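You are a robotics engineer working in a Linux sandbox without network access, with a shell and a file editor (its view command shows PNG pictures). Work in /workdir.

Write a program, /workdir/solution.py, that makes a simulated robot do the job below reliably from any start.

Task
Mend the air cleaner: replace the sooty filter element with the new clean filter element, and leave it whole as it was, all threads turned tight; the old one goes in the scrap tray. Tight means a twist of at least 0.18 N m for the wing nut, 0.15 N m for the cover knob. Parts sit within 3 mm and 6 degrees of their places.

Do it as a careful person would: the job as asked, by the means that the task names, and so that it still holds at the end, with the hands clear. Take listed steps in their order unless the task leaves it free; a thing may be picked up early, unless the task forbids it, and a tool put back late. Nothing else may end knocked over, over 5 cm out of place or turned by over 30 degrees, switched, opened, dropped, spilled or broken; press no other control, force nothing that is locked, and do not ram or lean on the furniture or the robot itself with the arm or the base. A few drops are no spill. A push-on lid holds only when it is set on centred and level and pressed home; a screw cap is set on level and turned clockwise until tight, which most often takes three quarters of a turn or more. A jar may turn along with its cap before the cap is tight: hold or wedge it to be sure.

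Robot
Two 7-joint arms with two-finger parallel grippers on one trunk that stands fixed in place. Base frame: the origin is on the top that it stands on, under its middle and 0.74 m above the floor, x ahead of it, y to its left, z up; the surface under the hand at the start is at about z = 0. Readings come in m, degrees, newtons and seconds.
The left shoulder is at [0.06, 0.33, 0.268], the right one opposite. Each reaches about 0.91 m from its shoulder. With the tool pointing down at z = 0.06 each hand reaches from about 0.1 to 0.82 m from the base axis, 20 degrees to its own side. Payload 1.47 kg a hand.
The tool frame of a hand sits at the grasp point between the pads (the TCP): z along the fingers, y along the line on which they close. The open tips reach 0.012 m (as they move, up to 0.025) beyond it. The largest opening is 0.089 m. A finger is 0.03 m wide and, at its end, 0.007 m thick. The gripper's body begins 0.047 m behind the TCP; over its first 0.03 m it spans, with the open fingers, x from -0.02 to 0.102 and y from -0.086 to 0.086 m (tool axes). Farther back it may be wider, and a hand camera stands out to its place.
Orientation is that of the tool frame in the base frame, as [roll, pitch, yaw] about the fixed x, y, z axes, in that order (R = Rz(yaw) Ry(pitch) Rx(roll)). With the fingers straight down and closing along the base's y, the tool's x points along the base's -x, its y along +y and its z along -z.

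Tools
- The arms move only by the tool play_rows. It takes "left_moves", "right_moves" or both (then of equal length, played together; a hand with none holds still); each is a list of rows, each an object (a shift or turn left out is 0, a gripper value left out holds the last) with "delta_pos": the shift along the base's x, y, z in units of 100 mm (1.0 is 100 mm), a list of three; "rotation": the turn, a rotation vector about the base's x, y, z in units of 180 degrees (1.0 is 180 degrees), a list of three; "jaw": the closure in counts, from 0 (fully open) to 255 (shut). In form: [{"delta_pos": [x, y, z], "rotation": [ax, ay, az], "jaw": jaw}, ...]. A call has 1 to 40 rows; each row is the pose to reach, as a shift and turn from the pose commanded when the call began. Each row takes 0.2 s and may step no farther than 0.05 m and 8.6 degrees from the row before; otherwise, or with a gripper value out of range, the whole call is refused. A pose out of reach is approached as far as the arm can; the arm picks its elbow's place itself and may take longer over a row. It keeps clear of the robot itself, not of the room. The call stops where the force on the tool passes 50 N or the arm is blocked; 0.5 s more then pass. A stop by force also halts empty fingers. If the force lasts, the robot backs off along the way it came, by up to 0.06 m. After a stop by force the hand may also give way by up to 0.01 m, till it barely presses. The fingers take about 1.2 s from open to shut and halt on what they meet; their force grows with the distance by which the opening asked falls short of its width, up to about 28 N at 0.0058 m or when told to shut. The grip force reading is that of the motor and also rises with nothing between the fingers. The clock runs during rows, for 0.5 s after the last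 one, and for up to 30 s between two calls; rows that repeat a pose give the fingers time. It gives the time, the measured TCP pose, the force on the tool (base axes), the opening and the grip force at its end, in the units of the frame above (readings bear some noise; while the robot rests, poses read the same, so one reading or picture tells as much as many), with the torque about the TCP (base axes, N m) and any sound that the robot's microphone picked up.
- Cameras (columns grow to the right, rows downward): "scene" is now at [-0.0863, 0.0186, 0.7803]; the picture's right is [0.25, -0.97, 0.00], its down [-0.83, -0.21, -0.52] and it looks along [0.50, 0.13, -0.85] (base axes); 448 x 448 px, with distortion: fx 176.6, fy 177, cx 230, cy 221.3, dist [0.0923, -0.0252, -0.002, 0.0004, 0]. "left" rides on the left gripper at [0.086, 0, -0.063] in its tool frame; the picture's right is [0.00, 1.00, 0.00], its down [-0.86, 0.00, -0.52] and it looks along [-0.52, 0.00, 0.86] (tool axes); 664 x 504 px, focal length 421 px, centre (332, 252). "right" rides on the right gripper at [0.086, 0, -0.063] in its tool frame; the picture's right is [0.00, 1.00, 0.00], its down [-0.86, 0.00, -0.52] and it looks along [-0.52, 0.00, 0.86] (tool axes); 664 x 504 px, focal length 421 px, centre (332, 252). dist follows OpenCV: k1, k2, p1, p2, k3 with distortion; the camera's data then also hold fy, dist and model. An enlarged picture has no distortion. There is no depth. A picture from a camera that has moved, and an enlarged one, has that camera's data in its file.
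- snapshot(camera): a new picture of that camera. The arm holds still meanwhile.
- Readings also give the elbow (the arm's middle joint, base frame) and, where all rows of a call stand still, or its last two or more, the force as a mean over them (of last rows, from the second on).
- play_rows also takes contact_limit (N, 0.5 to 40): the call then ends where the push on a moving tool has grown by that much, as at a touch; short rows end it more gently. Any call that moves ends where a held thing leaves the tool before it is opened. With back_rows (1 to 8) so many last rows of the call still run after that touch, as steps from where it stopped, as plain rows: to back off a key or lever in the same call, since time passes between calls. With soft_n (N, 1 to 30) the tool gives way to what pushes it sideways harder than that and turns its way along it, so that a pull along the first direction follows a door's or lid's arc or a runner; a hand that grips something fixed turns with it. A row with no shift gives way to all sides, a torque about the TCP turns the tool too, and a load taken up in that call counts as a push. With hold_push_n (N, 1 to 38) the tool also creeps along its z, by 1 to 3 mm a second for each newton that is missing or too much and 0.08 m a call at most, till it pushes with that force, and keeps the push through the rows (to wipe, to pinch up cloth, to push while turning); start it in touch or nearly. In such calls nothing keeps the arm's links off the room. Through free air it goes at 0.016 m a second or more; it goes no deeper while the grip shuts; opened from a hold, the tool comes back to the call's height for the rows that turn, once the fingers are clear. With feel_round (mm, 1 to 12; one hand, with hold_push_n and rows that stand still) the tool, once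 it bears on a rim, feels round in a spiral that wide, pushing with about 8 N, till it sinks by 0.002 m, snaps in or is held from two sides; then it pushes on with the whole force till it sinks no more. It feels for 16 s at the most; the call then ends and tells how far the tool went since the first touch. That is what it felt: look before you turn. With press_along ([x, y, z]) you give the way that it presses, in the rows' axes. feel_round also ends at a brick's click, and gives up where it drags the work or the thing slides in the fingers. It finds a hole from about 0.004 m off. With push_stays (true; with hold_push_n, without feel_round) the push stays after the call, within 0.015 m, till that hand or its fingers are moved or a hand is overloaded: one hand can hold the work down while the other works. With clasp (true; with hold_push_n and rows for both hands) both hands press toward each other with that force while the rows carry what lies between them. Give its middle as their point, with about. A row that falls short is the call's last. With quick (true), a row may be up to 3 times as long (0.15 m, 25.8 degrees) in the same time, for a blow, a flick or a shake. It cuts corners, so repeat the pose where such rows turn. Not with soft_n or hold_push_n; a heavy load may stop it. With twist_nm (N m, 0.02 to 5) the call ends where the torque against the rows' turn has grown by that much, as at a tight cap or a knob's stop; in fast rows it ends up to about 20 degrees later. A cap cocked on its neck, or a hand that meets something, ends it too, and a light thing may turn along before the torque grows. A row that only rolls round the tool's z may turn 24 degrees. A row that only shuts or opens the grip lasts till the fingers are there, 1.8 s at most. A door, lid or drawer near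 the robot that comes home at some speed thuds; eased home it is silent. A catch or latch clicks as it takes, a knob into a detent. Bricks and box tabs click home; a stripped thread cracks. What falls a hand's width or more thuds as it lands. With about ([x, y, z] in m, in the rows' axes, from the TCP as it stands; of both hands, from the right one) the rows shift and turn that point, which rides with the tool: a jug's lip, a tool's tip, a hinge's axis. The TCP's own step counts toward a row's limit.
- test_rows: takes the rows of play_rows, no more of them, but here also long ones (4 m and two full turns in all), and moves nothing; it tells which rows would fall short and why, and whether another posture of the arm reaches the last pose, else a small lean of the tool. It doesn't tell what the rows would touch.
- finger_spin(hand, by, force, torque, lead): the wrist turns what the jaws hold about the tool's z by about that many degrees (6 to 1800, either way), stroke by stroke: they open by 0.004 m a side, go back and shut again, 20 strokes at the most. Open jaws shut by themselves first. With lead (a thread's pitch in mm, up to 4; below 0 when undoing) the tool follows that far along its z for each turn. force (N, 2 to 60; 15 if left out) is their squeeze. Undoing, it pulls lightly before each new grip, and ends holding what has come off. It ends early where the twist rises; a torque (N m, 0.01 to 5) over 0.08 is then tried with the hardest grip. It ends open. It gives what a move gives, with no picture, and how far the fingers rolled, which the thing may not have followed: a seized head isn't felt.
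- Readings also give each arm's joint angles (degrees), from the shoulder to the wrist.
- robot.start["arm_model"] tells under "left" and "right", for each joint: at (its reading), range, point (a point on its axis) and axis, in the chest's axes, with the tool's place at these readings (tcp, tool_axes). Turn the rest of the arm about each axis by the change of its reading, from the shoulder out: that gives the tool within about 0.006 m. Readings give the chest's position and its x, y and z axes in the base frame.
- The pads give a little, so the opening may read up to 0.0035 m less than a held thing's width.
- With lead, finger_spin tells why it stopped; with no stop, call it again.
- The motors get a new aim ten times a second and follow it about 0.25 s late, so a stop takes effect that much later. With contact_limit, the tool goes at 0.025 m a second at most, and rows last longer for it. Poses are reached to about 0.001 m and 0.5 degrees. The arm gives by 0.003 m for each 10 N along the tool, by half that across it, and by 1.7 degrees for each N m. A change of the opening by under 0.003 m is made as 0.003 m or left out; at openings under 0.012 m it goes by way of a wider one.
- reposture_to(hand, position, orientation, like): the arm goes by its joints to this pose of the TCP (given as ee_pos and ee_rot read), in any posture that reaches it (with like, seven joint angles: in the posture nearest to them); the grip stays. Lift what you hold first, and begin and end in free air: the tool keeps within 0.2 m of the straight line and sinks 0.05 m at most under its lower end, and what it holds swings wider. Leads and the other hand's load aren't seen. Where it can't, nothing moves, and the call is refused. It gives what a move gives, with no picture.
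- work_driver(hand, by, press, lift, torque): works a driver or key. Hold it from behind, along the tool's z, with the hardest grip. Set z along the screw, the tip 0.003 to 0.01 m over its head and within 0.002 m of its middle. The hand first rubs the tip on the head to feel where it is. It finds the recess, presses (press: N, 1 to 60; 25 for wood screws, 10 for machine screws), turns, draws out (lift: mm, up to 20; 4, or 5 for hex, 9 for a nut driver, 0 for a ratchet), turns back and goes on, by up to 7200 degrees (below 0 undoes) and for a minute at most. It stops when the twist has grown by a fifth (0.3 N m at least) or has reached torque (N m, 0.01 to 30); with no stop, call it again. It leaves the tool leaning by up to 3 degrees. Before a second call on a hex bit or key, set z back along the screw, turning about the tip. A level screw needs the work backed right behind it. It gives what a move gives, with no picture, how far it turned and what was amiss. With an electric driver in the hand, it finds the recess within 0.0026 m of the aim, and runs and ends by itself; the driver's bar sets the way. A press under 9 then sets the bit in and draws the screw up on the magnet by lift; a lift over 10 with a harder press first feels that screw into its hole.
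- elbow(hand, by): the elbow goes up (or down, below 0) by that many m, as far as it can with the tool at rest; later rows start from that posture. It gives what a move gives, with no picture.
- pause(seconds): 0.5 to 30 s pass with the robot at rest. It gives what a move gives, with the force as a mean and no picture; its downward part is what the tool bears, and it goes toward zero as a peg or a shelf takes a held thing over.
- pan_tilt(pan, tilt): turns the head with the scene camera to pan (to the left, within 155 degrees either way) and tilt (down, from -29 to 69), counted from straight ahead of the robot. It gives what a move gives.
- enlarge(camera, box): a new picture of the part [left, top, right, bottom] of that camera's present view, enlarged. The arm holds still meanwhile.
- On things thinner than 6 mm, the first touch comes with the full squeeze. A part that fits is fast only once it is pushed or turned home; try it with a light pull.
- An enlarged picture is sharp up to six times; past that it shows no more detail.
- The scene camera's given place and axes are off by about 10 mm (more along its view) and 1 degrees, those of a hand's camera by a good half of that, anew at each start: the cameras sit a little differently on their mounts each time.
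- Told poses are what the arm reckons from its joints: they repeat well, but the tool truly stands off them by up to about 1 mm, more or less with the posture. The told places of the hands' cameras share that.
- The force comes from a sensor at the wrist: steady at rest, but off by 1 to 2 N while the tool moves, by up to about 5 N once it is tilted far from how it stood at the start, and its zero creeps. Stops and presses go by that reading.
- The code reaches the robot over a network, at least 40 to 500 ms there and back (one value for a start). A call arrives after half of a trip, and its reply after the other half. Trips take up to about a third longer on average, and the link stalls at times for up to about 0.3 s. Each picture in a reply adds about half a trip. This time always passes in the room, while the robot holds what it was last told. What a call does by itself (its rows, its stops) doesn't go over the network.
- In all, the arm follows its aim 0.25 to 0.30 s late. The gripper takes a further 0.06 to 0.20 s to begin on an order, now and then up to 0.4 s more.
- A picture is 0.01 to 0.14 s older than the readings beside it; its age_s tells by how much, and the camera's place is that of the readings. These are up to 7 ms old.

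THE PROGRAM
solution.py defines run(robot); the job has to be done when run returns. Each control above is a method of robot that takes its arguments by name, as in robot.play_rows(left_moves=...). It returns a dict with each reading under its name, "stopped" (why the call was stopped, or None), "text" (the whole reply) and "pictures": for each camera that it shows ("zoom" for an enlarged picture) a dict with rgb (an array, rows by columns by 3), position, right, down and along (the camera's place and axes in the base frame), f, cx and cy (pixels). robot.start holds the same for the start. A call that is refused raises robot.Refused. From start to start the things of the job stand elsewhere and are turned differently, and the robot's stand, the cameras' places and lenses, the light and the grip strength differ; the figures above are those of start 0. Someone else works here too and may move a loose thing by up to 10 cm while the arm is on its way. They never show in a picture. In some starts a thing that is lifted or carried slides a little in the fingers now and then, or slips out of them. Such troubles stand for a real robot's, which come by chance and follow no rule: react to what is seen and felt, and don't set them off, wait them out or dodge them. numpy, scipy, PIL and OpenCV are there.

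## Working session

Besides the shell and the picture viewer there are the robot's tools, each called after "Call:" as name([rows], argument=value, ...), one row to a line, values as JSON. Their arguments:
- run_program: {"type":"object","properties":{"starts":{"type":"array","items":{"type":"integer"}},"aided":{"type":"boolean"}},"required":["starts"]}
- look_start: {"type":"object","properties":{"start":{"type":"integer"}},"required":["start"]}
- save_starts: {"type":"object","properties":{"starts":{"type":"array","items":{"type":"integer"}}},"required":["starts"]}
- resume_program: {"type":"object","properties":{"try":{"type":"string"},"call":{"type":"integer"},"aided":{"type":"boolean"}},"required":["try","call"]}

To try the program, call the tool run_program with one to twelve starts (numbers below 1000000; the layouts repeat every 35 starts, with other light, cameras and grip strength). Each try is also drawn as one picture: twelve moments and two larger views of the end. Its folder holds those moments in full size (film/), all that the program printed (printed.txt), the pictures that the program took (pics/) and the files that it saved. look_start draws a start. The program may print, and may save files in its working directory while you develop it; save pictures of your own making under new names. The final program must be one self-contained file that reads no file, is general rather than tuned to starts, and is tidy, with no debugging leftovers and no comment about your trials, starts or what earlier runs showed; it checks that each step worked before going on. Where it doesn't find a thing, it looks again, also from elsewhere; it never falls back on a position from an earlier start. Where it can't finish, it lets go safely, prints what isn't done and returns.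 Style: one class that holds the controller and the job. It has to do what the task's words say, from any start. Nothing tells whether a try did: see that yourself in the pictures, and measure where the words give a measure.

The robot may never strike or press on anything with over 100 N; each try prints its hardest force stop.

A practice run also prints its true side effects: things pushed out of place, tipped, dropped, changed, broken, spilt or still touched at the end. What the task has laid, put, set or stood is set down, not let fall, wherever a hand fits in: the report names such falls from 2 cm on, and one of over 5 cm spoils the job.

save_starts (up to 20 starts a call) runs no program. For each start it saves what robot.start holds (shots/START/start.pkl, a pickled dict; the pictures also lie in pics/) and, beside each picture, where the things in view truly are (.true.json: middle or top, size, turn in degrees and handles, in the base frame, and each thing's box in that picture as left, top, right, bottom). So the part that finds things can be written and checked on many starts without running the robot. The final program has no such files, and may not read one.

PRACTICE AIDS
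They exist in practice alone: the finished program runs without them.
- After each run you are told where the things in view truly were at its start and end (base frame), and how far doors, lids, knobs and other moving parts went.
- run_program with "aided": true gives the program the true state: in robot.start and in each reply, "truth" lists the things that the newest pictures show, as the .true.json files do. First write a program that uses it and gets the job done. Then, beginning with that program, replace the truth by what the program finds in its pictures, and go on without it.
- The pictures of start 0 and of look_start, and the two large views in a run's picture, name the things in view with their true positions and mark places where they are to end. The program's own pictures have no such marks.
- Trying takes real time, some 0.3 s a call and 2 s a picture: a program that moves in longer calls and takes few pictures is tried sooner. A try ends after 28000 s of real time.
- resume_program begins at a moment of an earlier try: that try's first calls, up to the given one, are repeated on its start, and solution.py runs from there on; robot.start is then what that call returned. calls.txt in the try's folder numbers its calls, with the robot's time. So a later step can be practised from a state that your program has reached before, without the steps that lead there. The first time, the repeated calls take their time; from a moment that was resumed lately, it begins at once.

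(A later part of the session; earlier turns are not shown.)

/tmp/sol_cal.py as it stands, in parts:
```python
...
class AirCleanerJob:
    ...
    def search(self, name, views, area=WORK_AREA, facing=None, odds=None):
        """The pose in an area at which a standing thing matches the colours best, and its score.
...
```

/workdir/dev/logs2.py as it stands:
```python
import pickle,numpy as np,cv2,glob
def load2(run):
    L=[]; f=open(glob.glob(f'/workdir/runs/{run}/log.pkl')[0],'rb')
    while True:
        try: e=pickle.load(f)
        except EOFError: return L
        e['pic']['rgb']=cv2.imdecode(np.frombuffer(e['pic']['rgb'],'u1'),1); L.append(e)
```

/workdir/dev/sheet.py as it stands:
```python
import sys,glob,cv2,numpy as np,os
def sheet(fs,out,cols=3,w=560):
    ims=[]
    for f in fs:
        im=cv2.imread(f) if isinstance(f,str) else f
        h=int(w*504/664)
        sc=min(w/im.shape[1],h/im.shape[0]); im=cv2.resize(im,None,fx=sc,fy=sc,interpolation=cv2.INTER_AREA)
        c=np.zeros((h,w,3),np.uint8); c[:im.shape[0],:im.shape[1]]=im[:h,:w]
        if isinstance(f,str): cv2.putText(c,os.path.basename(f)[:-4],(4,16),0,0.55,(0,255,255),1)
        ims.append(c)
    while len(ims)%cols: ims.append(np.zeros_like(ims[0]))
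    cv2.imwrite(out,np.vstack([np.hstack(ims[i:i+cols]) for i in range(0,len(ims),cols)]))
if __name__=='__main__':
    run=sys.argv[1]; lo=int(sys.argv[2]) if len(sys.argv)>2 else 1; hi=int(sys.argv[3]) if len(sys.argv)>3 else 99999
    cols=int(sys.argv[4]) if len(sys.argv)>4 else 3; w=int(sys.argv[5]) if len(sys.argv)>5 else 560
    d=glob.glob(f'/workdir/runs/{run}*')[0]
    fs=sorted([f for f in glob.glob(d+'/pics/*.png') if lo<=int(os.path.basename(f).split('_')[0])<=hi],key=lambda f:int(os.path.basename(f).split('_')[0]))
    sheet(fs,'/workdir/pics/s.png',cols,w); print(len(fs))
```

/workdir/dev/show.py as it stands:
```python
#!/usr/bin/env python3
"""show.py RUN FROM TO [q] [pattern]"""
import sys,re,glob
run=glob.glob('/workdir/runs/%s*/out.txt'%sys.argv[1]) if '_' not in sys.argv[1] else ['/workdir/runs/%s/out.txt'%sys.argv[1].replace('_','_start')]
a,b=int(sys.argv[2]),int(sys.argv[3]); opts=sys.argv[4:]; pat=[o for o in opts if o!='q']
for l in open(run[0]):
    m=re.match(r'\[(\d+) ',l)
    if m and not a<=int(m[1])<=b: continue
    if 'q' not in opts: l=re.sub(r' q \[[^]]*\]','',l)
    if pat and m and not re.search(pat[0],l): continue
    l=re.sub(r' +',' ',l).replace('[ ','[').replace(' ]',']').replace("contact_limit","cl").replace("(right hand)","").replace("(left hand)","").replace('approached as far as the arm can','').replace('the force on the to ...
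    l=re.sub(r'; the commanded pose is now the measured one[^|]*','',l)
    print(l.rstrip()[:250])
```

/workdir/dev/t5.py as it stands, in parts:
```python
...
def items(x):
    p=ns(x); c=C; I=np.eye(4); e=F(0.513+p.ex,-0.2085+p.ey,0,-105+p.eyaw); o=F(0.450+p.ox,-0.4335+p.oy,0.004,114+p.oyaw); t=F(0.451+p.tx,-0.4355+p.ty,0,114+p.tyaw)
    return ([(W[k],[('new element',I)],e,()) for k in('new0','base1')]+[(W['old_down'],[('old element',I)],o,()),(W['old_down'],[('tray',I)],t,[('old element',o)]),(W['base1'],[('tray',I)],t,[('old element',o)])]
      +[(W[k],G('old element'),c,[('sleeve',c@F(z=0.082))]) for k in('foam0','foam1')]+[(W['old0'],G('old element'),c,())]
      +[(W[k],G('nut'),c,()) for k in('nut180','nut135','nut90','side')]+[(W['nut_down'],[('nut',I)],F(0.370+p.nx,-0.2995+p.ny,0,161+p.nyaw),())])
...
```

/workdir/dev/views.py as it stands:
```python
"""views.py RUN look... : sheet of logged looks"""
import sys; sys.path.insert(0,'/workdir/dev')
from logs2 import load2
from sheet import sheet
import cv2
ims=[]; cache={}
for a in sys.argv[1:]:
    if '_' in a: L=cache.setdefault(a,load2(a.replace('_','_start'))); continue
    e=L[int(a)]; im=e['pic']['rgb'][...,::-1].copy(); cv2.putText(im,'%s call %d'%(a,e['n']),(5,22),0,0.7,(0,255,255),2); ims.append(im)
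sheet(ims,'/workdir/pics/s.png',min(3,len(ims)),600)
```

```bash
cd /workdir; for d in runs/035_start*; do python3 - $d <<'E'
import sys,re
L=open(sys.argv[1]+'/out.txt').read().split('\n')
for i,l in enumerate(L):
    if 'FIT sleeve' in l or 'SLIPPED' in l and any('sleeve' in x for x in L[i-8:i+6]):
        j=max(k for k in range(i) if ' approach ' in L[k])
        out=[]
        for x in L[j:i+1]:
            if 'contact_limit' in x:
                m=re.search(r"limit': (\d+)\} \[([-\d. ]+)\] w (\S+) (\S+) F (\[[^]]*\])",x)
                out.append('cl%s z%s w%s g%s F%s %s'%(m[1],m[2].split()[2],m[3],m[4],re.sub(' +',' ',m[5]),'LEFT' if 'left the tool' in x else 'T' if 'stopped' in x else ''))
            elif 'measure sleeve' in x: out.append(re.sub(' +',' ',x.split('sleeve')[1])[:75])
        print(sys.argv[1][-3:],l.split(']')[0][1:].split()[0],l.split(']')[1]); print('      '+'\n      '.join(out))
E
done
```

```text
106 368  FIT sleeve True
       shift [ 0.3 -2.4 -1.4 -0. 0.2 0. ] merit 0.92 err [-1.9 -1.2 0.1 -0.5] 19.
      cl4 z0.1385 w0.056 g17.2 F[ 0.3 -0.8 -0.3] 
      cl3 z0.1315 w0.056 g17.0 F[ 0.1 -0.9 0.5] T
       shift [-0. 0.2 -0.4 -0. -0.2 -0. ] merit 0.95 err [-2.1 -0.8 -0.4 -0.6] 0.
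110 373  FIT sleeve True
       shift [ 0.9 0.7 -3.2 -0.2 0.1 -0. ] merit 0.87 err [0.2 1.7 0.2 0.6] tilt 
      cl4 z0.1399 w0.0562 g16.2 F[-0.2 0. 0.5] 
      cl3 z0.1327 w0.0562 g16.5 F[-0.2 0.3 0.6] T
       shift [ 1.3 0.3 -0.5 0.1 -0.3 -0.2] merit 0.94 err [-0.5 1.2 -0.5 0. ] 1.3
115 346  FIT sleeve True
       shift [ 0.3 -0.5 -3.9 -0.2 0.5 0. ] merit 0.93 err [-0.6 -0.6 -0.2 -0.3] t
      cl4 z0.141 w0.056 g17.4 F[-0.3 -0.2 -0.4] 
      cl3 z0.1345 w0.056 g17.2 F[-0.6 -0.7 0. ] T
       shift [-1. 0.1 -0.8 -0.2 -0. 0.1] merit 0.96 err [ 0.5 -0.1 -0.8 -0.3] 0.9
118 396  FIT sleeve False
       shift [-0.3 -1.3 -6.8 0. -0.4 -0. ] merit 0.91 err [-1. -1.6 0.3 -0.2] til
118 410  FIT sleeve False
       shift [-0.1 0. -0.1 -0. 0.1 -0. ] merit 0.91 err [ 0.4 -1.9 -0.9 -0.2] 11.
      cl4 z0.0617 w0.0511 g1.8 F[ 0.7 -0.2 0.5] 
      cl3 z0.0538 w0.0508 g2.1 F[ 0.2 0. -0.2] LEFT
       shift [-0. -0.5 -0.7 0.4 0. 0. ] merit 0.95 err [-0.6 -0.7 -0.7 -0.6] 0.8s
118 429  FIT sleeve False
       shift [ 1. -1.2 -2.2 -0.4 0.8 0. ] merit 0.93 err [-0.5 -0.9 -0.5 -0.4] 2.
      cl4 z0.1413 w0.0556 g12.7 F[ 0.1 -0.7 0. ] T
118 460  FIT sleeve False
       shift [ 1.8 -1.3 -1.2 -0.1 0.3 0. ] merit 0.81 err [-1.3 -1.3 -0.6 -1.2] t
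      cl4 z0.1398 w0.056 g13.7 F[ 0.2 -1.3 0.6] T
118 470  FIT sleeve False
       shift [-2.4 -0.1 0. 0.2 -5.8 0. ] merit 0.90 err [-0.9 -0.9 5.1 0. ] tilt 
      cl4 z0.1389 w0.056 g14.2 F[ 1.4 -2.7 0.8] 
      cl3 z0.1357 w0.056 g14.9 F[ 0.2 -0.7 0.1] T
118 525  FIT sleeve True
       shift [-0.8 -0.7 -3.2 -0.2 0.2 -0. ] merit 0.91 err [ 1.5 -0. 0.3 -0.2] 3.
      cl4 z0.1405 w0.056 g13.6 F[-0.2 0.5 -0.2] 
      cl3 z0.1355 w0.056 g14.5 F[0.1 0.4 0.5] T
       shift [-0.1 0.2 0.6 -0.1 0. 0.1] merit 0.95 err [ 0.9 0.4 0.6 -0.2] 0.3s
119 342  SLIPPED in play_rows
       shift [ 0. -0.1 -1. 0. 0. 0. ] merit 0.95 err [ 0.5 -0.6 -1. -0.3] 0.6s
      cl6 z0.0483 w0.0752 g0.0 F[-1.1 0.1 0. ] 
119 393  FIT sleeve True
       shift [ 0.1 -0.3 -1.4 0.1 0.3 0. ] merit 0.92 err [-0.1 0.7 -0.7 -0.4] 5.8
      cl4 z0.1384 w0.0561 g14.5 F[-1.3 0.8 0.3] 
      cl3 z0.1309 w0.0561 g13.8 F[-1.2 0.7 0.6] T
       shift [-0.5 -0.1 -0.7 0.2 0.2 -0. ] merit 0.94 err [ 0.3 -0.2 -0.7 -0.4] 0
120 499  FIT sleeve False
       shift [ 0.7 -1.1 -8.6 0.1 0.4 0. ] merit 0.92 err [ 0.8 1.2 0.5 -0.3] 2.8s
120 504  SLIPPED in play_rows
       shift [ 0.7 -1.1 -8.6 0.1 0.4 0. ] merit 0.92 err [ 0.8 1.2 0.5 -0.3] 2.8s
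120 551  FIT sleeve False
       shift [ 1.7 0.6 -2.3 -3.4 0. 0. ] merit 0.66 err [-0. -0.2 -2.3 -1.4] 0.7s
       shift [ 1.8 -0.6 2.6 3.6 0. 0. ] merit 0.39 err [-0. -0.1 38.4 -1.6] 0.7s
       shift [-0.1 -0.1 -2.3 -2. 0. -0.2] merit 0.68 err [-0. -0.2 -2.3 -1.4] 0.5
       shift [-0.5 0.4 -2.8 0.6 0. 2.2] merit 0.40 err [-0.8 0. 38.2 -1.6] 0.4s
       shift [ 3.3 4.6 -0.8 -2.5 0. 0.7] merit 0.30 err [ 7.3 -2.4 27.5 -3.4] 0.4
       shift [-2.3 -6.9 -3.2 -4.6 0. -0.1] merit 0.29 err [ 7.2 -3.3 24.8 -3.7] 0
       shift [ 0.1 -0.6 1.8 0.4 -0.9 1.3] merit 0.42 err [-0.9 0.1 38. -1.6] 0.8s
       shift [ 0.1 0.5 -0.8 -0.9 0.2 0.7] merit 0.68 err [ 0. 0. -2.2 -1.5] 0.8s
       shift [ 1.1 0.1 1. 1.7 2.9 -0.1] merit 0.25 err [ 0.4 -1.5 24.9 -5.2] 1.0s
       shift [-1.2 -0.1 -1.1 -0.2 5.9 -0.5] merit 0.30 err [ 1.4 -0.1 29.7 -3.4] 
       shift [ 0.3 -1. -0.5 -7.2 -0.6 4.1] merit 0.28 err [-4.5 -0.4 14.6 0.3] 1.
       shift [ 0.3 0.1 -0. -0.1 -0.4 0.3] merit 0.68 err [-0. 0. -2.3 -1.5] 0.5s
       shift [ 0.3 0.1 -0. -0.1 -0.4 0.3] merit 0.68 err [-0. 0. -2.3 -1.5] 1.0s
120 576  FIT sleeve True
       shift [ 1.1 -1.1 -0.5 -0. 0.5 0. ] merit 0.91 err [ 1.2 1.9 0.5 -0.3] 5.9s
      cl4 z0.138 w0.056 g12.9 F[-0.6 0.5 0.3] 
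      cl3 z0.1312 w0.056 g13.8 F[-0.3 -0.4 0.9] T
       shift [-0.4 -0.8 0.4 0.1 0.3 -0.2] merit 0.95 err [ 1.4 1.1 0.4 -0.2] 0.3s
123 389  FIT sleeve False
       shift [ 1.5 0.7 -3.3 -0.2 1. 0. ] merit 0.91 err [-0.6 1.6 -0.5 0.1] tilt 
      cl4 z0.1531 w0.0524 g3.4 F[-0.4 0.4 0.3] LEFT
123 398  FIT sleeve False
       shift [-0.8 0.1 -1.7 -0.1 -1.8 0. ] merit 0.93 err [-0.6 1.1 1.1 0.8] tilt
      cl4 z0.1476 w0.0527 g4.7 F[-0.5 0.5 -0.8] T
123 432  FIT sleeve False
       shift [ 1.1 0.8 -1.3 0.1 0.6 -0. ] merit 0.91 err [-0.2 1.4 -0.2 0. ] 3.3s
      cl4 z0.1563 w0.0517 g2.6 F[-0.9 0.1 0.7] LEFT
123 441  FIT sleeve False
       shift [-1.3 -0.1 1.3 -0.3 -3. 0. ] merit 0.83 err [-0.9 1.4 2.8 0.1] tilt 
      cl4 z0.1386 w0.056 g13.7 F[-0.3 0.8 -0.4] T
123 499  FIT sleeve True
       shift [ 0.3 1.2 -3.3 -0.2 -0.1 0. ] merit 0.91 err [-1.2 -0.2 1. 0.3] tilt
      cl4 z0.1399 w0.056 g15.1 F[-0.3 0.1 0. ] 
      cl3 z0.1361 w0.056 g15.2 F[-0.3 0.1 0.6] T
       shift [0.1 0.9 0.4 0.3 0. 0.2] merit 0.95 err [-0.8 -0.6 0.4 -0.1] 0.2s
126 704  FIT sleeve True
       shift [ 0.4 -2.2 -4.4 -0. 0.1 -0. ] merit 0.94 err [ 3.4 2.2 -0.1 -1.6] ti
      cl4 z0.1408 w0.056 g14.6 F[-0.1 0.8 0.2] 
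      cl3 z0.1372 w0.056 g14.6 F[0. 0.4 0. ] T
       shift [-0.4 0.4 -0.6 -0.1 0.4 -0.1] merit 0.95 err [ 2.6 0.6 -0.6 -0.9] 0.
128 398  FIT sleeve True
       shift [ 1. -0. -5.4 0.3 0.5 0. ] merit 0.86 err [0.3 0.7 0.3 0.3] tilt 1 6
      cl4 z0.1429 w0.0562 g16.9 F[-1.2 1.2 0.1] 
      cl3 z0.1382 w0.0562 g17.3 F[-1.3 1. 0.4] T
       shift [-0.5 0.4 -0.5 -0.4 0.2 -0. ] merit 0.94 err [ 0.2 0.4 -0.5 -0.5] 0.
130 435  FIT sleeve False
       shift [ 2.1 -0.7 -2.6 -0. 0.2 -0. ] merit 0.89 err [ 1. 2.8 0.3 -0.4] 4.0s
      cl4 z0.1409 w0.0559 g14.8 F[-0.6 0.3 0.2] T
130 441  FIT sleeve False
       shift [-1.5 -0. -8.3 0. -5.2 -0. ] merit 0.92 err [ 1.1 1.9 4.7 -0.2] tilt
130 506  FIT sleeve False
       shift [ 0.6 -0.9 -0.3 0.3 0.3 0. ] merit 0.92 err [1. 2. 0.5 0. ] 3.7s
      cl4 z0.1552 w0.0517 g3.1 F[-0.4 -0.2 0.1] LEFT
130 519  FIT sleeve True
       shift [-0.6 0.1 1.9 -0. -1.2 -0. ] merit 0.92 err [ 1.4 1.7 1.2 -0. ] tilt
      cl4 z0.1362 w0.0559 g13.8 F[-0.4 -0.3 -0.2] 
      cl3 z0.1299 w0.0559 g13.2 F[-0.7 -0.3 0.3] T
       shift [ 0.2 0.1 0. -0. 0.1 -0.1] merit 0.94 err [ 1. 1.4 0. -0.3] 0.3s
139 362  FIT sleeve True
       shift [ 0.4 0.3 -2.5 -0. 0.1 0. ] merit 0.91 err [-0. 0.4 -0.4 -0. ] 10.5s
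      cl4 z0.1401 w0.056 g11.5 F[ 0.4 -0.2 -0.1] 
      cl3 z0.1346 w0.056 g12.0 F[-0.1 -0.1 0.5] T
       shift [ 0.6 -1.1 -0.1 0.1 0.1 -0.1] merit 0.92 err [-0.8 0.8 -0.1 0.2] 0.4
```

```bash
cd /workdir; python3 dev/views.py 035_114 41 46; python3 - <<'E'
import sys; sys.path[:0]=['/workdir','/workdir/dev']
from logs2 import load2
import numpy as np
L=load2('035_start114'); e=L[43]
print({k:np.round(v[:3,3],3).tolist()+[round(np.degrees(np.arctan2(v[1,0],v[0,0])))] for k,v in e['mem']['things'].items()})
for t in e['truth']: print(t['name'],t.get('centre'),t.get('yaw'))
E
```

```text
{'cleaner': [0.052, 0.131, 0.0, 89], 'leaflet': [-0.228, 0.128, 0.0, 72], 'tray': [0.176, -0.022, 0.0, 138], 'new element': [0.145, -0.168, 0.0, 168], 'next bench': [-0.55, 0.135, 0.0, 90], 'knob': [-0.001, -0.131, 0.0, -90], 'cover': [-0.23, 0.48, 0.0, 90]}
clean filter element [0.145, -0.162, 0.024] 173.0
foam sleeve [0.05, 0.13, 0.103] 90.0
filter plate [0.05, 0.13, 0.133] 90.0
filter cover [-0.231, 0.477, 0.045] 91.0
wing nut [0.05, 0.13, 0.153] -93.0
cover knob [0.001, -0.13, 0.009] 152.0
scrap tray None -40.0
scrap tray [0.177, -0.016, 0.013] -40.0
air cleaner leaflet [-0.215, 0.143, 0.133] 73.0
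```

View /workdir/pics/s.png

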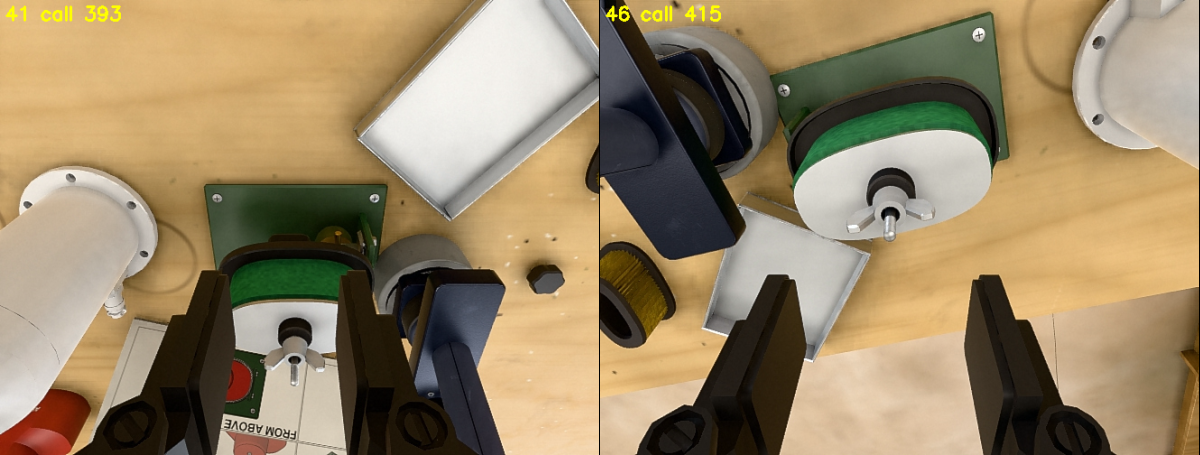

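```bash
cd /workdir; python3 dev/show.py 035_119 334 372 | grep -v "measure .* shift.*merit 0\.[0-4]" | cut -c1-210 | head -60; echo; python3 dev/show.py 035_120 484 545 | grep -v "measure .* shift.*merit 0\.[0-4]" | cut -c1-210 | head -80
```

```text
[335 677 1267] look 32 right [0.5308 0.0193 0.1294 -0.1 -0.2 0.2]
[335 677 1268] measure sleeve shift [0. -0.1 -1. 0. 0. 0.] merit 0.95 err [0.5 -0.6 -1. -0.3] 0.6s
[335 677 1268] LINE UP right sleeve (array([0.531, 0.019, 0.049, -0.271, 0. , -0.]), 'span 0.0560 price 0.0 after 0')
[336 679 1270] play r 1 [0.5302 0.0204 0.1281 -0.1] w 0.0752 0.2 F [-0.9 0.4 -0.2] Tz -0.01
[337 680 1272] play r 1 [0.5309 0.0198 0.0938 -0.2] w 0.0752 0.0 F [-1. 0. -0.1] Tz -0.01
[338 683 1278] play r 9 {'cl': 6} [0.5304 0.0202 0.0483 -0.2] w 0.0752 0.0 F [-1.1 0.1 0.] Tz -0.01
[339 685 1284] play r 1 [0.5302 0.0202 0.0485 -0.1] w 0.0545 6.7 F [-1.6 0.1 1.1] Tz -0.01 stopped in row 1 : the held thing left the tool
[342 689 1294] SLIPPED in play_rows
[343 691 1296] play r 1 [0.53 0.0201 0.1089 -0.2] w 0.0719 0.1 F [-1.2 0.4 -0.3] Tz -0.02
[344 692 1299] play r 5 [0.5304 0.0197 0.1693 -0.2] w 0.0719 0.0 F [-1.4 0.2 -0.2] Tz -0.01
[345 693 1301] play r 1 [0.5304 0.0198 0.169 -0.2] w 0.0719 0.0 F [-1. 0.3 0.] Tz -0.01
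[345 693 1301] FIND sleeve
[346 695 1304] play r 3 [0.5295 0.0202 0.26 -0.2] w 0.0719 0.1 F [-1. 0.1 0.1] Tz -0.01
[347 696 1306] play r 2 [0.56 0.0205 0.2607 -0.2] w 0.0719 0.0 F [-1.3 0. 0.2] Tz 0.0
[347 696 1306] approach right 48 -> 0 5.5s
[349 698 1310] look 33 right [0.5601 0.0205 0.2603 -0.2 -0.1 0.1]
[349 698 1310] search sleeve 1 [0.5326 0.018 0. 0.] 0.72 err [1.6 -1. 0. 0.] 0.2s
[350 700 1313] play r 2 [0.5625 0.0179 0.2602 0.4] w 0.0719 0.1 F [-1. 0.2 0.1] Tz -0.01
[351 701 1316] play r 3 [0.5633 0.0172 0.1629 0.3] w 0.0719 0.0 F [-0.9 0.2 0.3] Tz -0.01
[351 701 1316] approach right 48 -> 0 5.3s
[353 702 1321] look 34 right [0.563 0.0173 0.1629 0.3 -0.1 0.1]
[354 707 1331] play r 16 [0.5172 0.0447 0.1624 120.] w 0.0719 0.1 F [-0.9 0.3 -0.1] Tz -0.01
[354 707 1331] approach right 48 -> 16 10.3s
[356 708 1336] look 35 right [0.5171 0.045 0.1625 119.9 -0.2 0.]
[356 708 1336] measure sleeve shift [-1.8 0.8 -0.8 -0.5 0. 0.] merit 0.97 err [-0.2 -0.2 -0.8 -0.5] 0.6s
[356 708 1337] measure sleeve shift [-1.8 -0.8 0.9 0.4 0. 0.] merit 0.51 err [-0.2 -0.2 40.1 -0.4] 0.6s
[356 708 1338] measure sleeve shift [0.2 0.1 -0.8 -0.1 0. 0.2] merit 0.97 err [-0.2 -0.2 -0.8 -0.5] 0.3s
[356 708 1340] measure sleeve shift [-0.3 0. -0.8 0.8 0. 1.1] merit 0.51 err [-0.1 -0.5 40.2 -0.4] 0.6s
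[356 708 1351] measure sleeve shift [-0.4 0.2 -0.1 -0.2 -0.1 0.3] merit 0.97 err [-0.2 -0.2 -0.8 -0.5] 2.0s
[356 708 1354] measure sleeve shift [-0.2 0.1 1. 0.5 0.5 0.7] merit 0.53 err [-0.1 -0.5 40.2 -0.3] 2.1s
[356 708 1371] measure sleeve shift [0. -0.1 -0. -0. 0. -0.2] merit 0.97 err [-0.2 -0.2 -0.8 -0.5] 2.0s
[356 708 1374] measure sleeve shift [0. -0.1 -0. -0. 0. -0.2] merit 0.97 err [-0.2 -0.2 -0.8 -0.5] 2.2s
[356 708 1375] MADE OUT sleeve [0.5308 0.0188 0.0205] yaw -0 tilt 0 merit 0.97 TRUE [0.531, 0.019, 0.021] yaw 180.0 tilt 0
[356 708 1375] FOUND sleeve [0.531 0.019 0. -0.454 0. 0.]
[357 727 1386] play r 16 [0.5304 0.0184 0.1625 -0.5] w 0.0719 0.0 F [-1.3 0.6 0.] Tz -0.01
[358 728 1388] play r 1 [0.5311 0.0181 0.1302 -0.5] w 0.0719 0.1 F [-1.3 0.1 -0.1] Tz -0.03
[358 728 1388] approach right 2 -> 0 11.5s
[359 730 1388] play r 1 [0.5306 0.0178 0.1293 -0.4] w 0.0752 0.1 F [-1.3 0.4 0.] Tz -0.01
[361 731 1390] look 36 right [0.5306 0.0179 0.1294 -0.4 0.4 0.]
[361 731 1391] measure sleeve shift [-0.1 -0.1 -0.9 0.1 0. 0.] merit 0.95 err [-0.3 -0.2 -0.9 -0.4] 0.5s
[361 731 1391] LINE UP right sleeve (array([0.531, 0.019, 0.049, -0.402, 0. , -0.]), 'span 0.0560 price 0.0 after 0')
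[362 733 1392] play r 1 [0.5311 0.0193 0.1288 -0.4] w 0.0752 0.2 F [-1.3 0.5 0.2] Tz -0.01
[363 734 1393] play r 1 [0.5308 0.0201 0.0943 -0.4] w 0.0752 0.1 F [-1.2 0.4 0.] Tz -0.01
[364 737 1395] play r 9 {'cl': 6} [0.5309 0.0192 0.0496 -0.4] w 0.0752 0.0 F [-1.1 0.3 0.] Tz -0.01
[365 739 1396] play r 1 [0.5309 0.0197 0.0491 -0.5] w 0.0531 0.0 F [-0.7 0.7 0.5] Tz -0.02
[368 743 1400] play r 1 [0.5308 0.0199 0.0493 -0.5] w 0.0749 0.0 F [-1.2 0.4 0.1] Tz 0.0
[369 744 1401] play r 5 [0.5313 0.0197 0.1093 -0.5] w 0.0749 0.1 F [-1.2 0.4 0.2] Tz -0.02
[370 745 1402] play r 1 [0.5303 0.0196 0.1294 -0.5] w 0.0749 0.0 F [-1. 0.4 0.2] Tz -0.02
[370 745 1402] TAKE right sleeve False
[370 745 1402] approach right 2 -> 0 0.1s
[371 746 1403] play r 1 [0.5306 0.0196 0.1296 -0.5] w 0.0749 0.0 F [-1. 0.6 0.1] Tz -0.02
DONE

[484 1023 1860] play r 8 [0.1986 0.2282 0.1636 89.9] w 0.072 0.1 F [-0.1 -0.4 0.] Tz -0.02
[485 1024 1862] play r 1 [0.198 0.2271 0.1282 89.8] w 0.072 0.0 F [0.1 -0.3 0.1] Tz -0.01
[485 1024 1862] approach right 2 -> 0 19.9s
[486 1026 1863] play r 1 [0.198 0.2272 0.1283 89.8] w 0.0748 0.1 F [0.1 -0.5 0.1] Tz -0.01
[488 1027 1867] look 51 right [0.198 0.2272 0.1284 89.8 -0.1 -0.1]
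[488 1027 1868] measure sleeve shift [1.2 -0.9 -0. 0.6 0. 0.] merit 0.93 err [0.4 0.8 -0. -0.7] 0.8s
[488 1027 1868] LINE UP right sleeve (array([0.199, 0.229, 0.049, 90.293, 0. , 0.]), 'span 0.0560 price 0.0 after 0')
[489 1029 1870] play r 1 [0.2001 0.2288 0.1299 90.3] w 0.0748 0.1 F [0.2 -0.3 -0.1] Tz -0.01
[490 1030 1872] play r 1 [0.1998 0.2298 0.0953 90.3] w 0.0748 0.0 F [0.2 0. 0.6] Tz -0.01
[491 1032 1875] play r 9 {'cl': 6} [0.1999 0.2289 0.0497 90.3] w 0.0748 0.2 F [0.4 -0.4 0.2] Tz -0.01
[492 1034 1878] play r 1 [0.1999 0.2292 0.0501 90.3] w 0.0517 1.7 F [0.3 -0.6 1.3] Tz -0.01
[493 1036 1882] play r 8 [0.2002 0.2289 0.1301 90.3] w 0.0517 1.9 F [0.2 -0.2 0.] Tz -0.02
[493 1036 1882] TAKE right sleeve True
[494 1040 1894] play r 7 [0.1995 0.2294 0.3954 90.3] w 0.0517 1.9 F [0. -0.4 0.4] Tz -0.01
[495 1043 1901] repo r 0 [0.0517 -0.1697 0.3936 89.6] w 0.0517 1.9 F [0. -0.2 0.2] Tz 0.0
[496 1043 1906] test every row is in reach
[497 1046 1909] play r 4 [0.0518 -0.1693 0.2606 89.6] w 0.0517 1.9 F [0.1 -0.6 -0.1] Tz -0.01
[497 1046 1909] approach right 2 -> 1 26.3s
[499 1047 1912] look 52 right [0.0518 -0.1693 0.2611 89.6 -0. 0.2]
[499 1047 1914] measure sleeve shift [0.7 -1.1 -8.6 0.1 0.4 0.] merit 0.92 err [0.8 1.2 0.5 -0.3] 2.8s
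[499 1047 1914] FIT sleeve False
[500 1047 1928] test every row is in reach
[501 1054 1929] play r 1 [0.0519 -0.1694 0.2672 89.6] w 0.0517 1.1 F [0.1 -0.4 0.] Tz -0.02
[504 1059 1936] SLIPPED in play_rows
[505 1061 1938] play r 1 [0.115 -0.0016 0.2674 14.4] w 0.072 0.0 F [0.2 -0.6 0.1] Tz -0.01
[506 1062 1939] play r 5 [0.1145 -0.0016 0.3271 14.4] w 0.072 0.1 F [0.2 -0.3 -0.1] Tz -0.02
[507 1063 1940] play r 1 [0.1149 -0.0019 0.3272 14.4] w 0.072 0.1 F [0.2 -0.3 0.] Tz -0.01
[507 1063 1940] FIND sleeve
[508 1065 1943] play r 6 [0.1417 -0.0179 0.3271 -30.2] w 0.072 0.1 F [0.3 -0.5 0.1] Tz -0.01
[509 1066 1944] play r 2 [0.1414 -0.0176 0.26 -30.] w 0.072 0.1 F [0.3 -0.4 0.2] Tz -0.02
[509 1066 1944] approach right 48 -> 44 3.8s
[511 1068 1947] look 53 right [0.1414 -0.0177 0.26 -30. 0.2 0.1]
[511 1068 1947] search sleeve 1 [0.1185 -0.0661 0. 6.] 0.53 err [-3.5 3.9 4. -1.] tilt 77 0.2s
[512 1070 1949] play r 2 [0.1451 -0.0815 0.2601 -30.1] w 0.072 0.1 F [0.2 -0.1 0.2] Tz -0.01
[513 1071 1951] play r 3 [0.1446 -0.0813 0.1627 -30.] w 0.072 0.0 F [0.1 -0.5 0.4] Tz -0.01
[513 1071 1951] approach right 48 -> 44 3.5s
[515 1072 1953] look 54 right [0.1446 -0.0813 0.1627 -30. -0.1 -0.1]
[516 1076 1958] play r 16 [0.1185 -0.0358 0.1626 90.1] w 0.072 0.1 F [0.2 -0.3 0.2] Tz -0.01
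[516 1076 1958] approach right 48 -> 12 4.3s
[518 1077 1960] look 55 right [0.1192 -0.0358 0.1622 90. 0. 0.]
[518 1077 1973] measure sleeve shift [-1.3 2. 0.4 0.8 1.5 0.8] merit 0.62 err [-0.2 -0.1 39.2 0.1] tilt 77 0.8s
[518 1077 1975] measure sleeve shift [0.2 1. -0.3 -0.7 -0.1 -0.1] merit 0.71 err [-0.2 -0.3 30.3 0.2] tilt 77 0.8s
[518 1077 1979] measure sleeve shift [-0.1 0.4 -0.1 0.4 0.2 0.3] merit 0.70 err [-0.1 -0.3 29.9 0.1] tilt 77 0.6s
[518 1077 1980] measure sleeve shift [-0.1 0.4 -0.1 0.4 0.2 0.3] merit 0.70 err [-0.1 -0.3 29.9 0.1] tilt 77 0.7s
[518 1077 1980] MADE OUT sleeve [0.1218 -0.0703 0.0324] yaw -173 tilt 78 merit 0.71 TRUE [0.122, -0.07, 0.033] yaw 7.0 tilt 77
[518 1077 1980] FOUND sleeve [0.12 -0.05 0.028 -172.836 4.164 -77.468]
[519 1077 1994] test every row is in reach
[520 1097 1997] play r 14 [0.1249 -0.0656 0.1627 3.9] w 0.072 0.1 F [0.5 -0.1 -0.3] Tz -0.03
[521 1098 1998] play r 1 [0.1243 -0.0664 0.1326 4.] w 0.072 0.0 F [0.8 -0.2 0.2] Tz -0.03
[521 1098 1998] approach right 14 -> 0 17.4s
[522 1099 2000] play r 1 [0.1244 -0.0663 0.1327 4.] w 0.0568 0.1 F [0.8 0.1 0.3] Tz -0.02
[524 1100 2002] look 56 right [0.1244 -0.0663 0.1327 4. 10.4 -12.7]
[524 1100 2003] measure sleeve shift [-1.4 0.2 -0. -0.3 0. 0.] merit 0.67 err [1.1 -0.4 32. -0.1] tilt 77 1.6s
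[524 1100 2004] LINE UP right sleeve (array([0.126, -0.066, 0.052, 3.625, 10.477, -12.713]), 'span 0.0410 price 7.9 after 36')
[525 1102 2006] play r 1 [0.1267 -0.0652 0.1312 3.5] w 0.0568 0.0 F [0.6 0.2 0.1] Tz -0.02
[526 1103 2007] play r 1 [0.1261 -0.0556 0.0952 3.5] w 0.0568 0.0 F [0.6 0. 0.2] Tz -0.02
[527 1105 2009] play r 9 {'cl': 6} [0.127 -0.0649 0.0513 3.5] w 0.0568 0.1 F [0.6 0.5 0.2] Tz -0.01
[528 1107 2011] play r 1 [0.1269 -0.065 0.0514 3.5] w 0.0364 1.6 F [0.9 0.6 1.] Tz -0.01
[529 1109 2015] play r 9 [0.126 -0.065 0.1314 3.6] w 0.0364 1.5 F [0.5 0.4 0.] Tz -0.02
[529 1109 2015] TAKE right sleeve True
[530 1117 2032] play r 4 [0.1268 -0.0655 0.2608 3.6] w 0.0364 1.6 F [0.6 0.2 0.4] Tz -0.02
[531 1121 2040] play r 20 [0.2165 0.2274 0.2606 -107.8] w 0.0364 1.3 F [-1. 0.6 1.3] Tz 0.06
[531 1121 2040] approach right 25 -> 3 20.9s
[533 1122 2044] look 57 right [0.2166 0.2271 0.2607 -107.8 -9. -54.9]
[533 1122 2045] measure sleeve shift [0.3 -0.6 0.6 -0.3 -1.1 0.] merit 0.54 err [-0.5 -2.1 32.6 0.8] tilt 36 1.3s
[533 1122 2045] SET DOWN sleeve tilt 36 [0.216 0.227 0.05 -108.513 -7.847 -54.829]
[534 1125 2049] play r 1 [0.2155 0.2274 0.2603 -108.5] w 0.0364 1.5 F [-1.1 0.2 1.5] Tz 0.0
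[535 1126 2052] play r 5 [0.2166 0.2265 0.0845 -108.5] w 0.0364 1.3 F [-0.8 0.4 1.5] Tz 0.02
[536 1129 2056] play r 8 {'cl': 4} [0.2157 0.2268 0.0554 -108.5] w 0.0364 1.4 F [-1.2 0.2 1.6] Tz 0.0
[537 1131 2059] play r 6 {'cl': 3} [0.2167 0.2265 0.047 -108.5] w 0.0368 1.2 F [-1.5 0.4 1.4] Tz 0.01 stopped in row 6 : TOUCH; the commanded pose now lies on the row's line, as far along as the tool got
[538 1132 2060] play r 1 [0.216 0.2273 0.0473 -108.5] w 0.0575 0.0 F [-1.2 0.3 1.8] Tz 0.02
[539 1134 2062] play r 5 [0.2583 0.203 0.0828 -108.5] w 0.0575 0.0 F [-1.2 0.4 1.7] Tz 0.02
[540 1135 2063] play r 2 [0.2576 0.203 0.1298 -108.6] w 0.0575 0.1 F [-1.8 0.4 1.4] Tz 0.02
[540 1135 2063] SET DOWN -> True
[540 1135 2063] FIND sleeve
[541 1137 2066] play r 4 [0.2581 0.2026 0.2607 -108.6] w 0.0575 0.2 F [-1.4 0.4 1.7] Tz 0.01
[542 1139 2069] play r 10 [0.21 0.1949 0.2607 -89.9] w 0.0575 0.1 F [0. 0. -0.2] Tz 0.0
[542 1139 2069] approach right 48 -> 36 5.3s
[544 1140 2071] look 58 right [0.2097 0.1944 0.2605 -89.8 0.2 0.2]
[544 1140 2071] search sleeve 1 [0.2224 0.2171 0. 84.] 0.72 err [0.4 -1.9 0. 2.] 0.2s
```

```bash
cd /workdir; cat dev/mkres.py dev/d_x.py; python3 dev/show.py 035_139 320 365 'look|TAKE|FIT|SCRAP' | cut -c1-150; ls shots | tr '\n' ' '; tail -3 /tmp/a.txt /tmp/b.txt
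```

```text
"""mkres.py RUN LOOK -> dev/d_mem.py, prints the call to resume from"""
import sys,pickle,base64,zlib,re,glob; sys.path[:0]=['/workdir','/workdir/dev']
from logs2 import load2
run,n=sys.argv[1],int(sys.argv[2]); L=load2(run); e=L[n]; s=int(run.split('start')[1])
try: base=pickle.load(open(f'/workdir/runs/{run}/base.pkl','rb'))
except FileNotFoundError:
    st=pickle.load(open(f'/workdir/shots/{s}/start.pkl','rb')); base={k:st[k] for k in('arm_model','chest axes','chest position')}
blob=base64.b64encode(zlib.compress(pickle.dumps(dict(mem=e['mem'],base=base,n=e['n']-1)))).decode()
open('/workdir/dev/d_mem.py','w').write('''
import base64,zlib
RES=pickle.loads(zlib.decompress(base64.b64decode(%r)))
def resumed(robot):
    sys.stdout=open('out.txt','w',buffering=1)
    robot.start.update(RES['base']); j=Dev(robot); j.__dict__.update(RES['mem']); j.ncall=RES['n']; j.aim={h:j.tool(h) for h in SIDE}; return j
'''%blob)
print('resume',run,'at call',e['n']-1,'hand',e['hand'],'loads',{h:l and l[0] for h,l in e['mem']['loads'].items()},'stack',list(e['mem']['stack']),'things',list(e['mem']['things']))
def best_spots(j,hand,name):
    return [s for s,_ in j.spots([hand],name)[:8]]
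def overturn(j,hand,name,lean):
    if name=='plate': j.take(hand,name,UPRIGHT); j.set_aside(hand,None) if False else None; spot(j,hand)
    if not j.take(hand,name,(-lean,)): j.say('NO TAKE'); return
    for z in (0.095,0.11,0.13):
        paths=np.array([[(*s[:2],z+0.1,yaw,70,0),(*s[:2],z,yaw,70,0)] for s in best_spots(j,hand,'cover') for yaw in range(0,360,45)]); k=j.approach(hand,paths)
        if k is not None: break
    j.say('OVERTURN',name,k,None if k is None else paths[k,1])
    if k is None: j.set_aside(hand); return
    j.move(hand,paths[k,1],step=0.01,contact_limit=5); j.find_slipped(hand)
def spot(j,hand):
    poses=[j.frame(*s,yaw) for s in best_spots(j,hand,'cover') if s[1]<-0.15 and s[0]>0.1 for yaw in range(0,360,45)] or [j.frame(*s,yaw) for s in best_spots(j,hand,'cover') for yaw in range(0,360,45)]
    k,v=j.carry(hand,j.drop_paths(np.linalg.inv(j.loads[hand][1]),poses)); j.set_down(hand,poses[k])
def right(j,hand,name):
    for n in range(4):
        try:
            if not j.loads[hand] and not j.fallen(j.place_of(name)): j.say('UPRIGHT',name,'after',n); return
            if j.loads[hand] or j.take(hand,name,UPRIGHT): j.set_aside(hand,hand)
        except j.Slipped: j.say('SLIPPED'); j.find_slipped(hand)
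def run(robot):
    j=resumed(robot); hand='right'; j.things['new element']=j.frame(0.257,0.102,0.027,-132.788,-2.91,-99.375)
    for name in ('knob','plate','nut','sleeve'):
        try:
            try: overturn(j,hand,name,60)
            except j.Slipped: j.say('SLIPPED'); j.find_slipped(hand)
            right(j,hand,name)
        except Exception:
            import traceback; traceback.print_exc(file=sys.stdout)
            if j.loads[hand]: break
[320 657 1248] look 32 left [0.4897 0.1298 0.1362 89.5 -0.1 -0.1]
[325 666 1263] TAKE left new element True
[329 675 1284] look 33 left [0.1509 -0.1284 0.2678 -89.2 0. 0.]
[338 694 1338] look 34 left [0.1508 -0.1283 0.2322 -90. 0. 0.]
[338 694 1339] FIT new element True
[343 704 1360] look 35 left [0.3304 0.3294 0.1291 -0.3 -0.2 0.2]
[348 713 1369] TAKE left sleeve True
[353 723 1387] look 36 left [0.1514 -0.1278 0.2601 90. 0.3 0.3]
[362 742 1418] look 37 left [0.1489 -0.1288 0.2322 90.1 0.2 -0.2]
[362 742 1419] FIT sleeve True
DONE
0 1 10 11 12 13 14 15 16 17 18 19 2 20 21 22 23 24 25 26 27 28 29 3 30 31 32 33 34 39 4 5 57 6 69 7 8 9 tail: option used in invalid context -- 3
```

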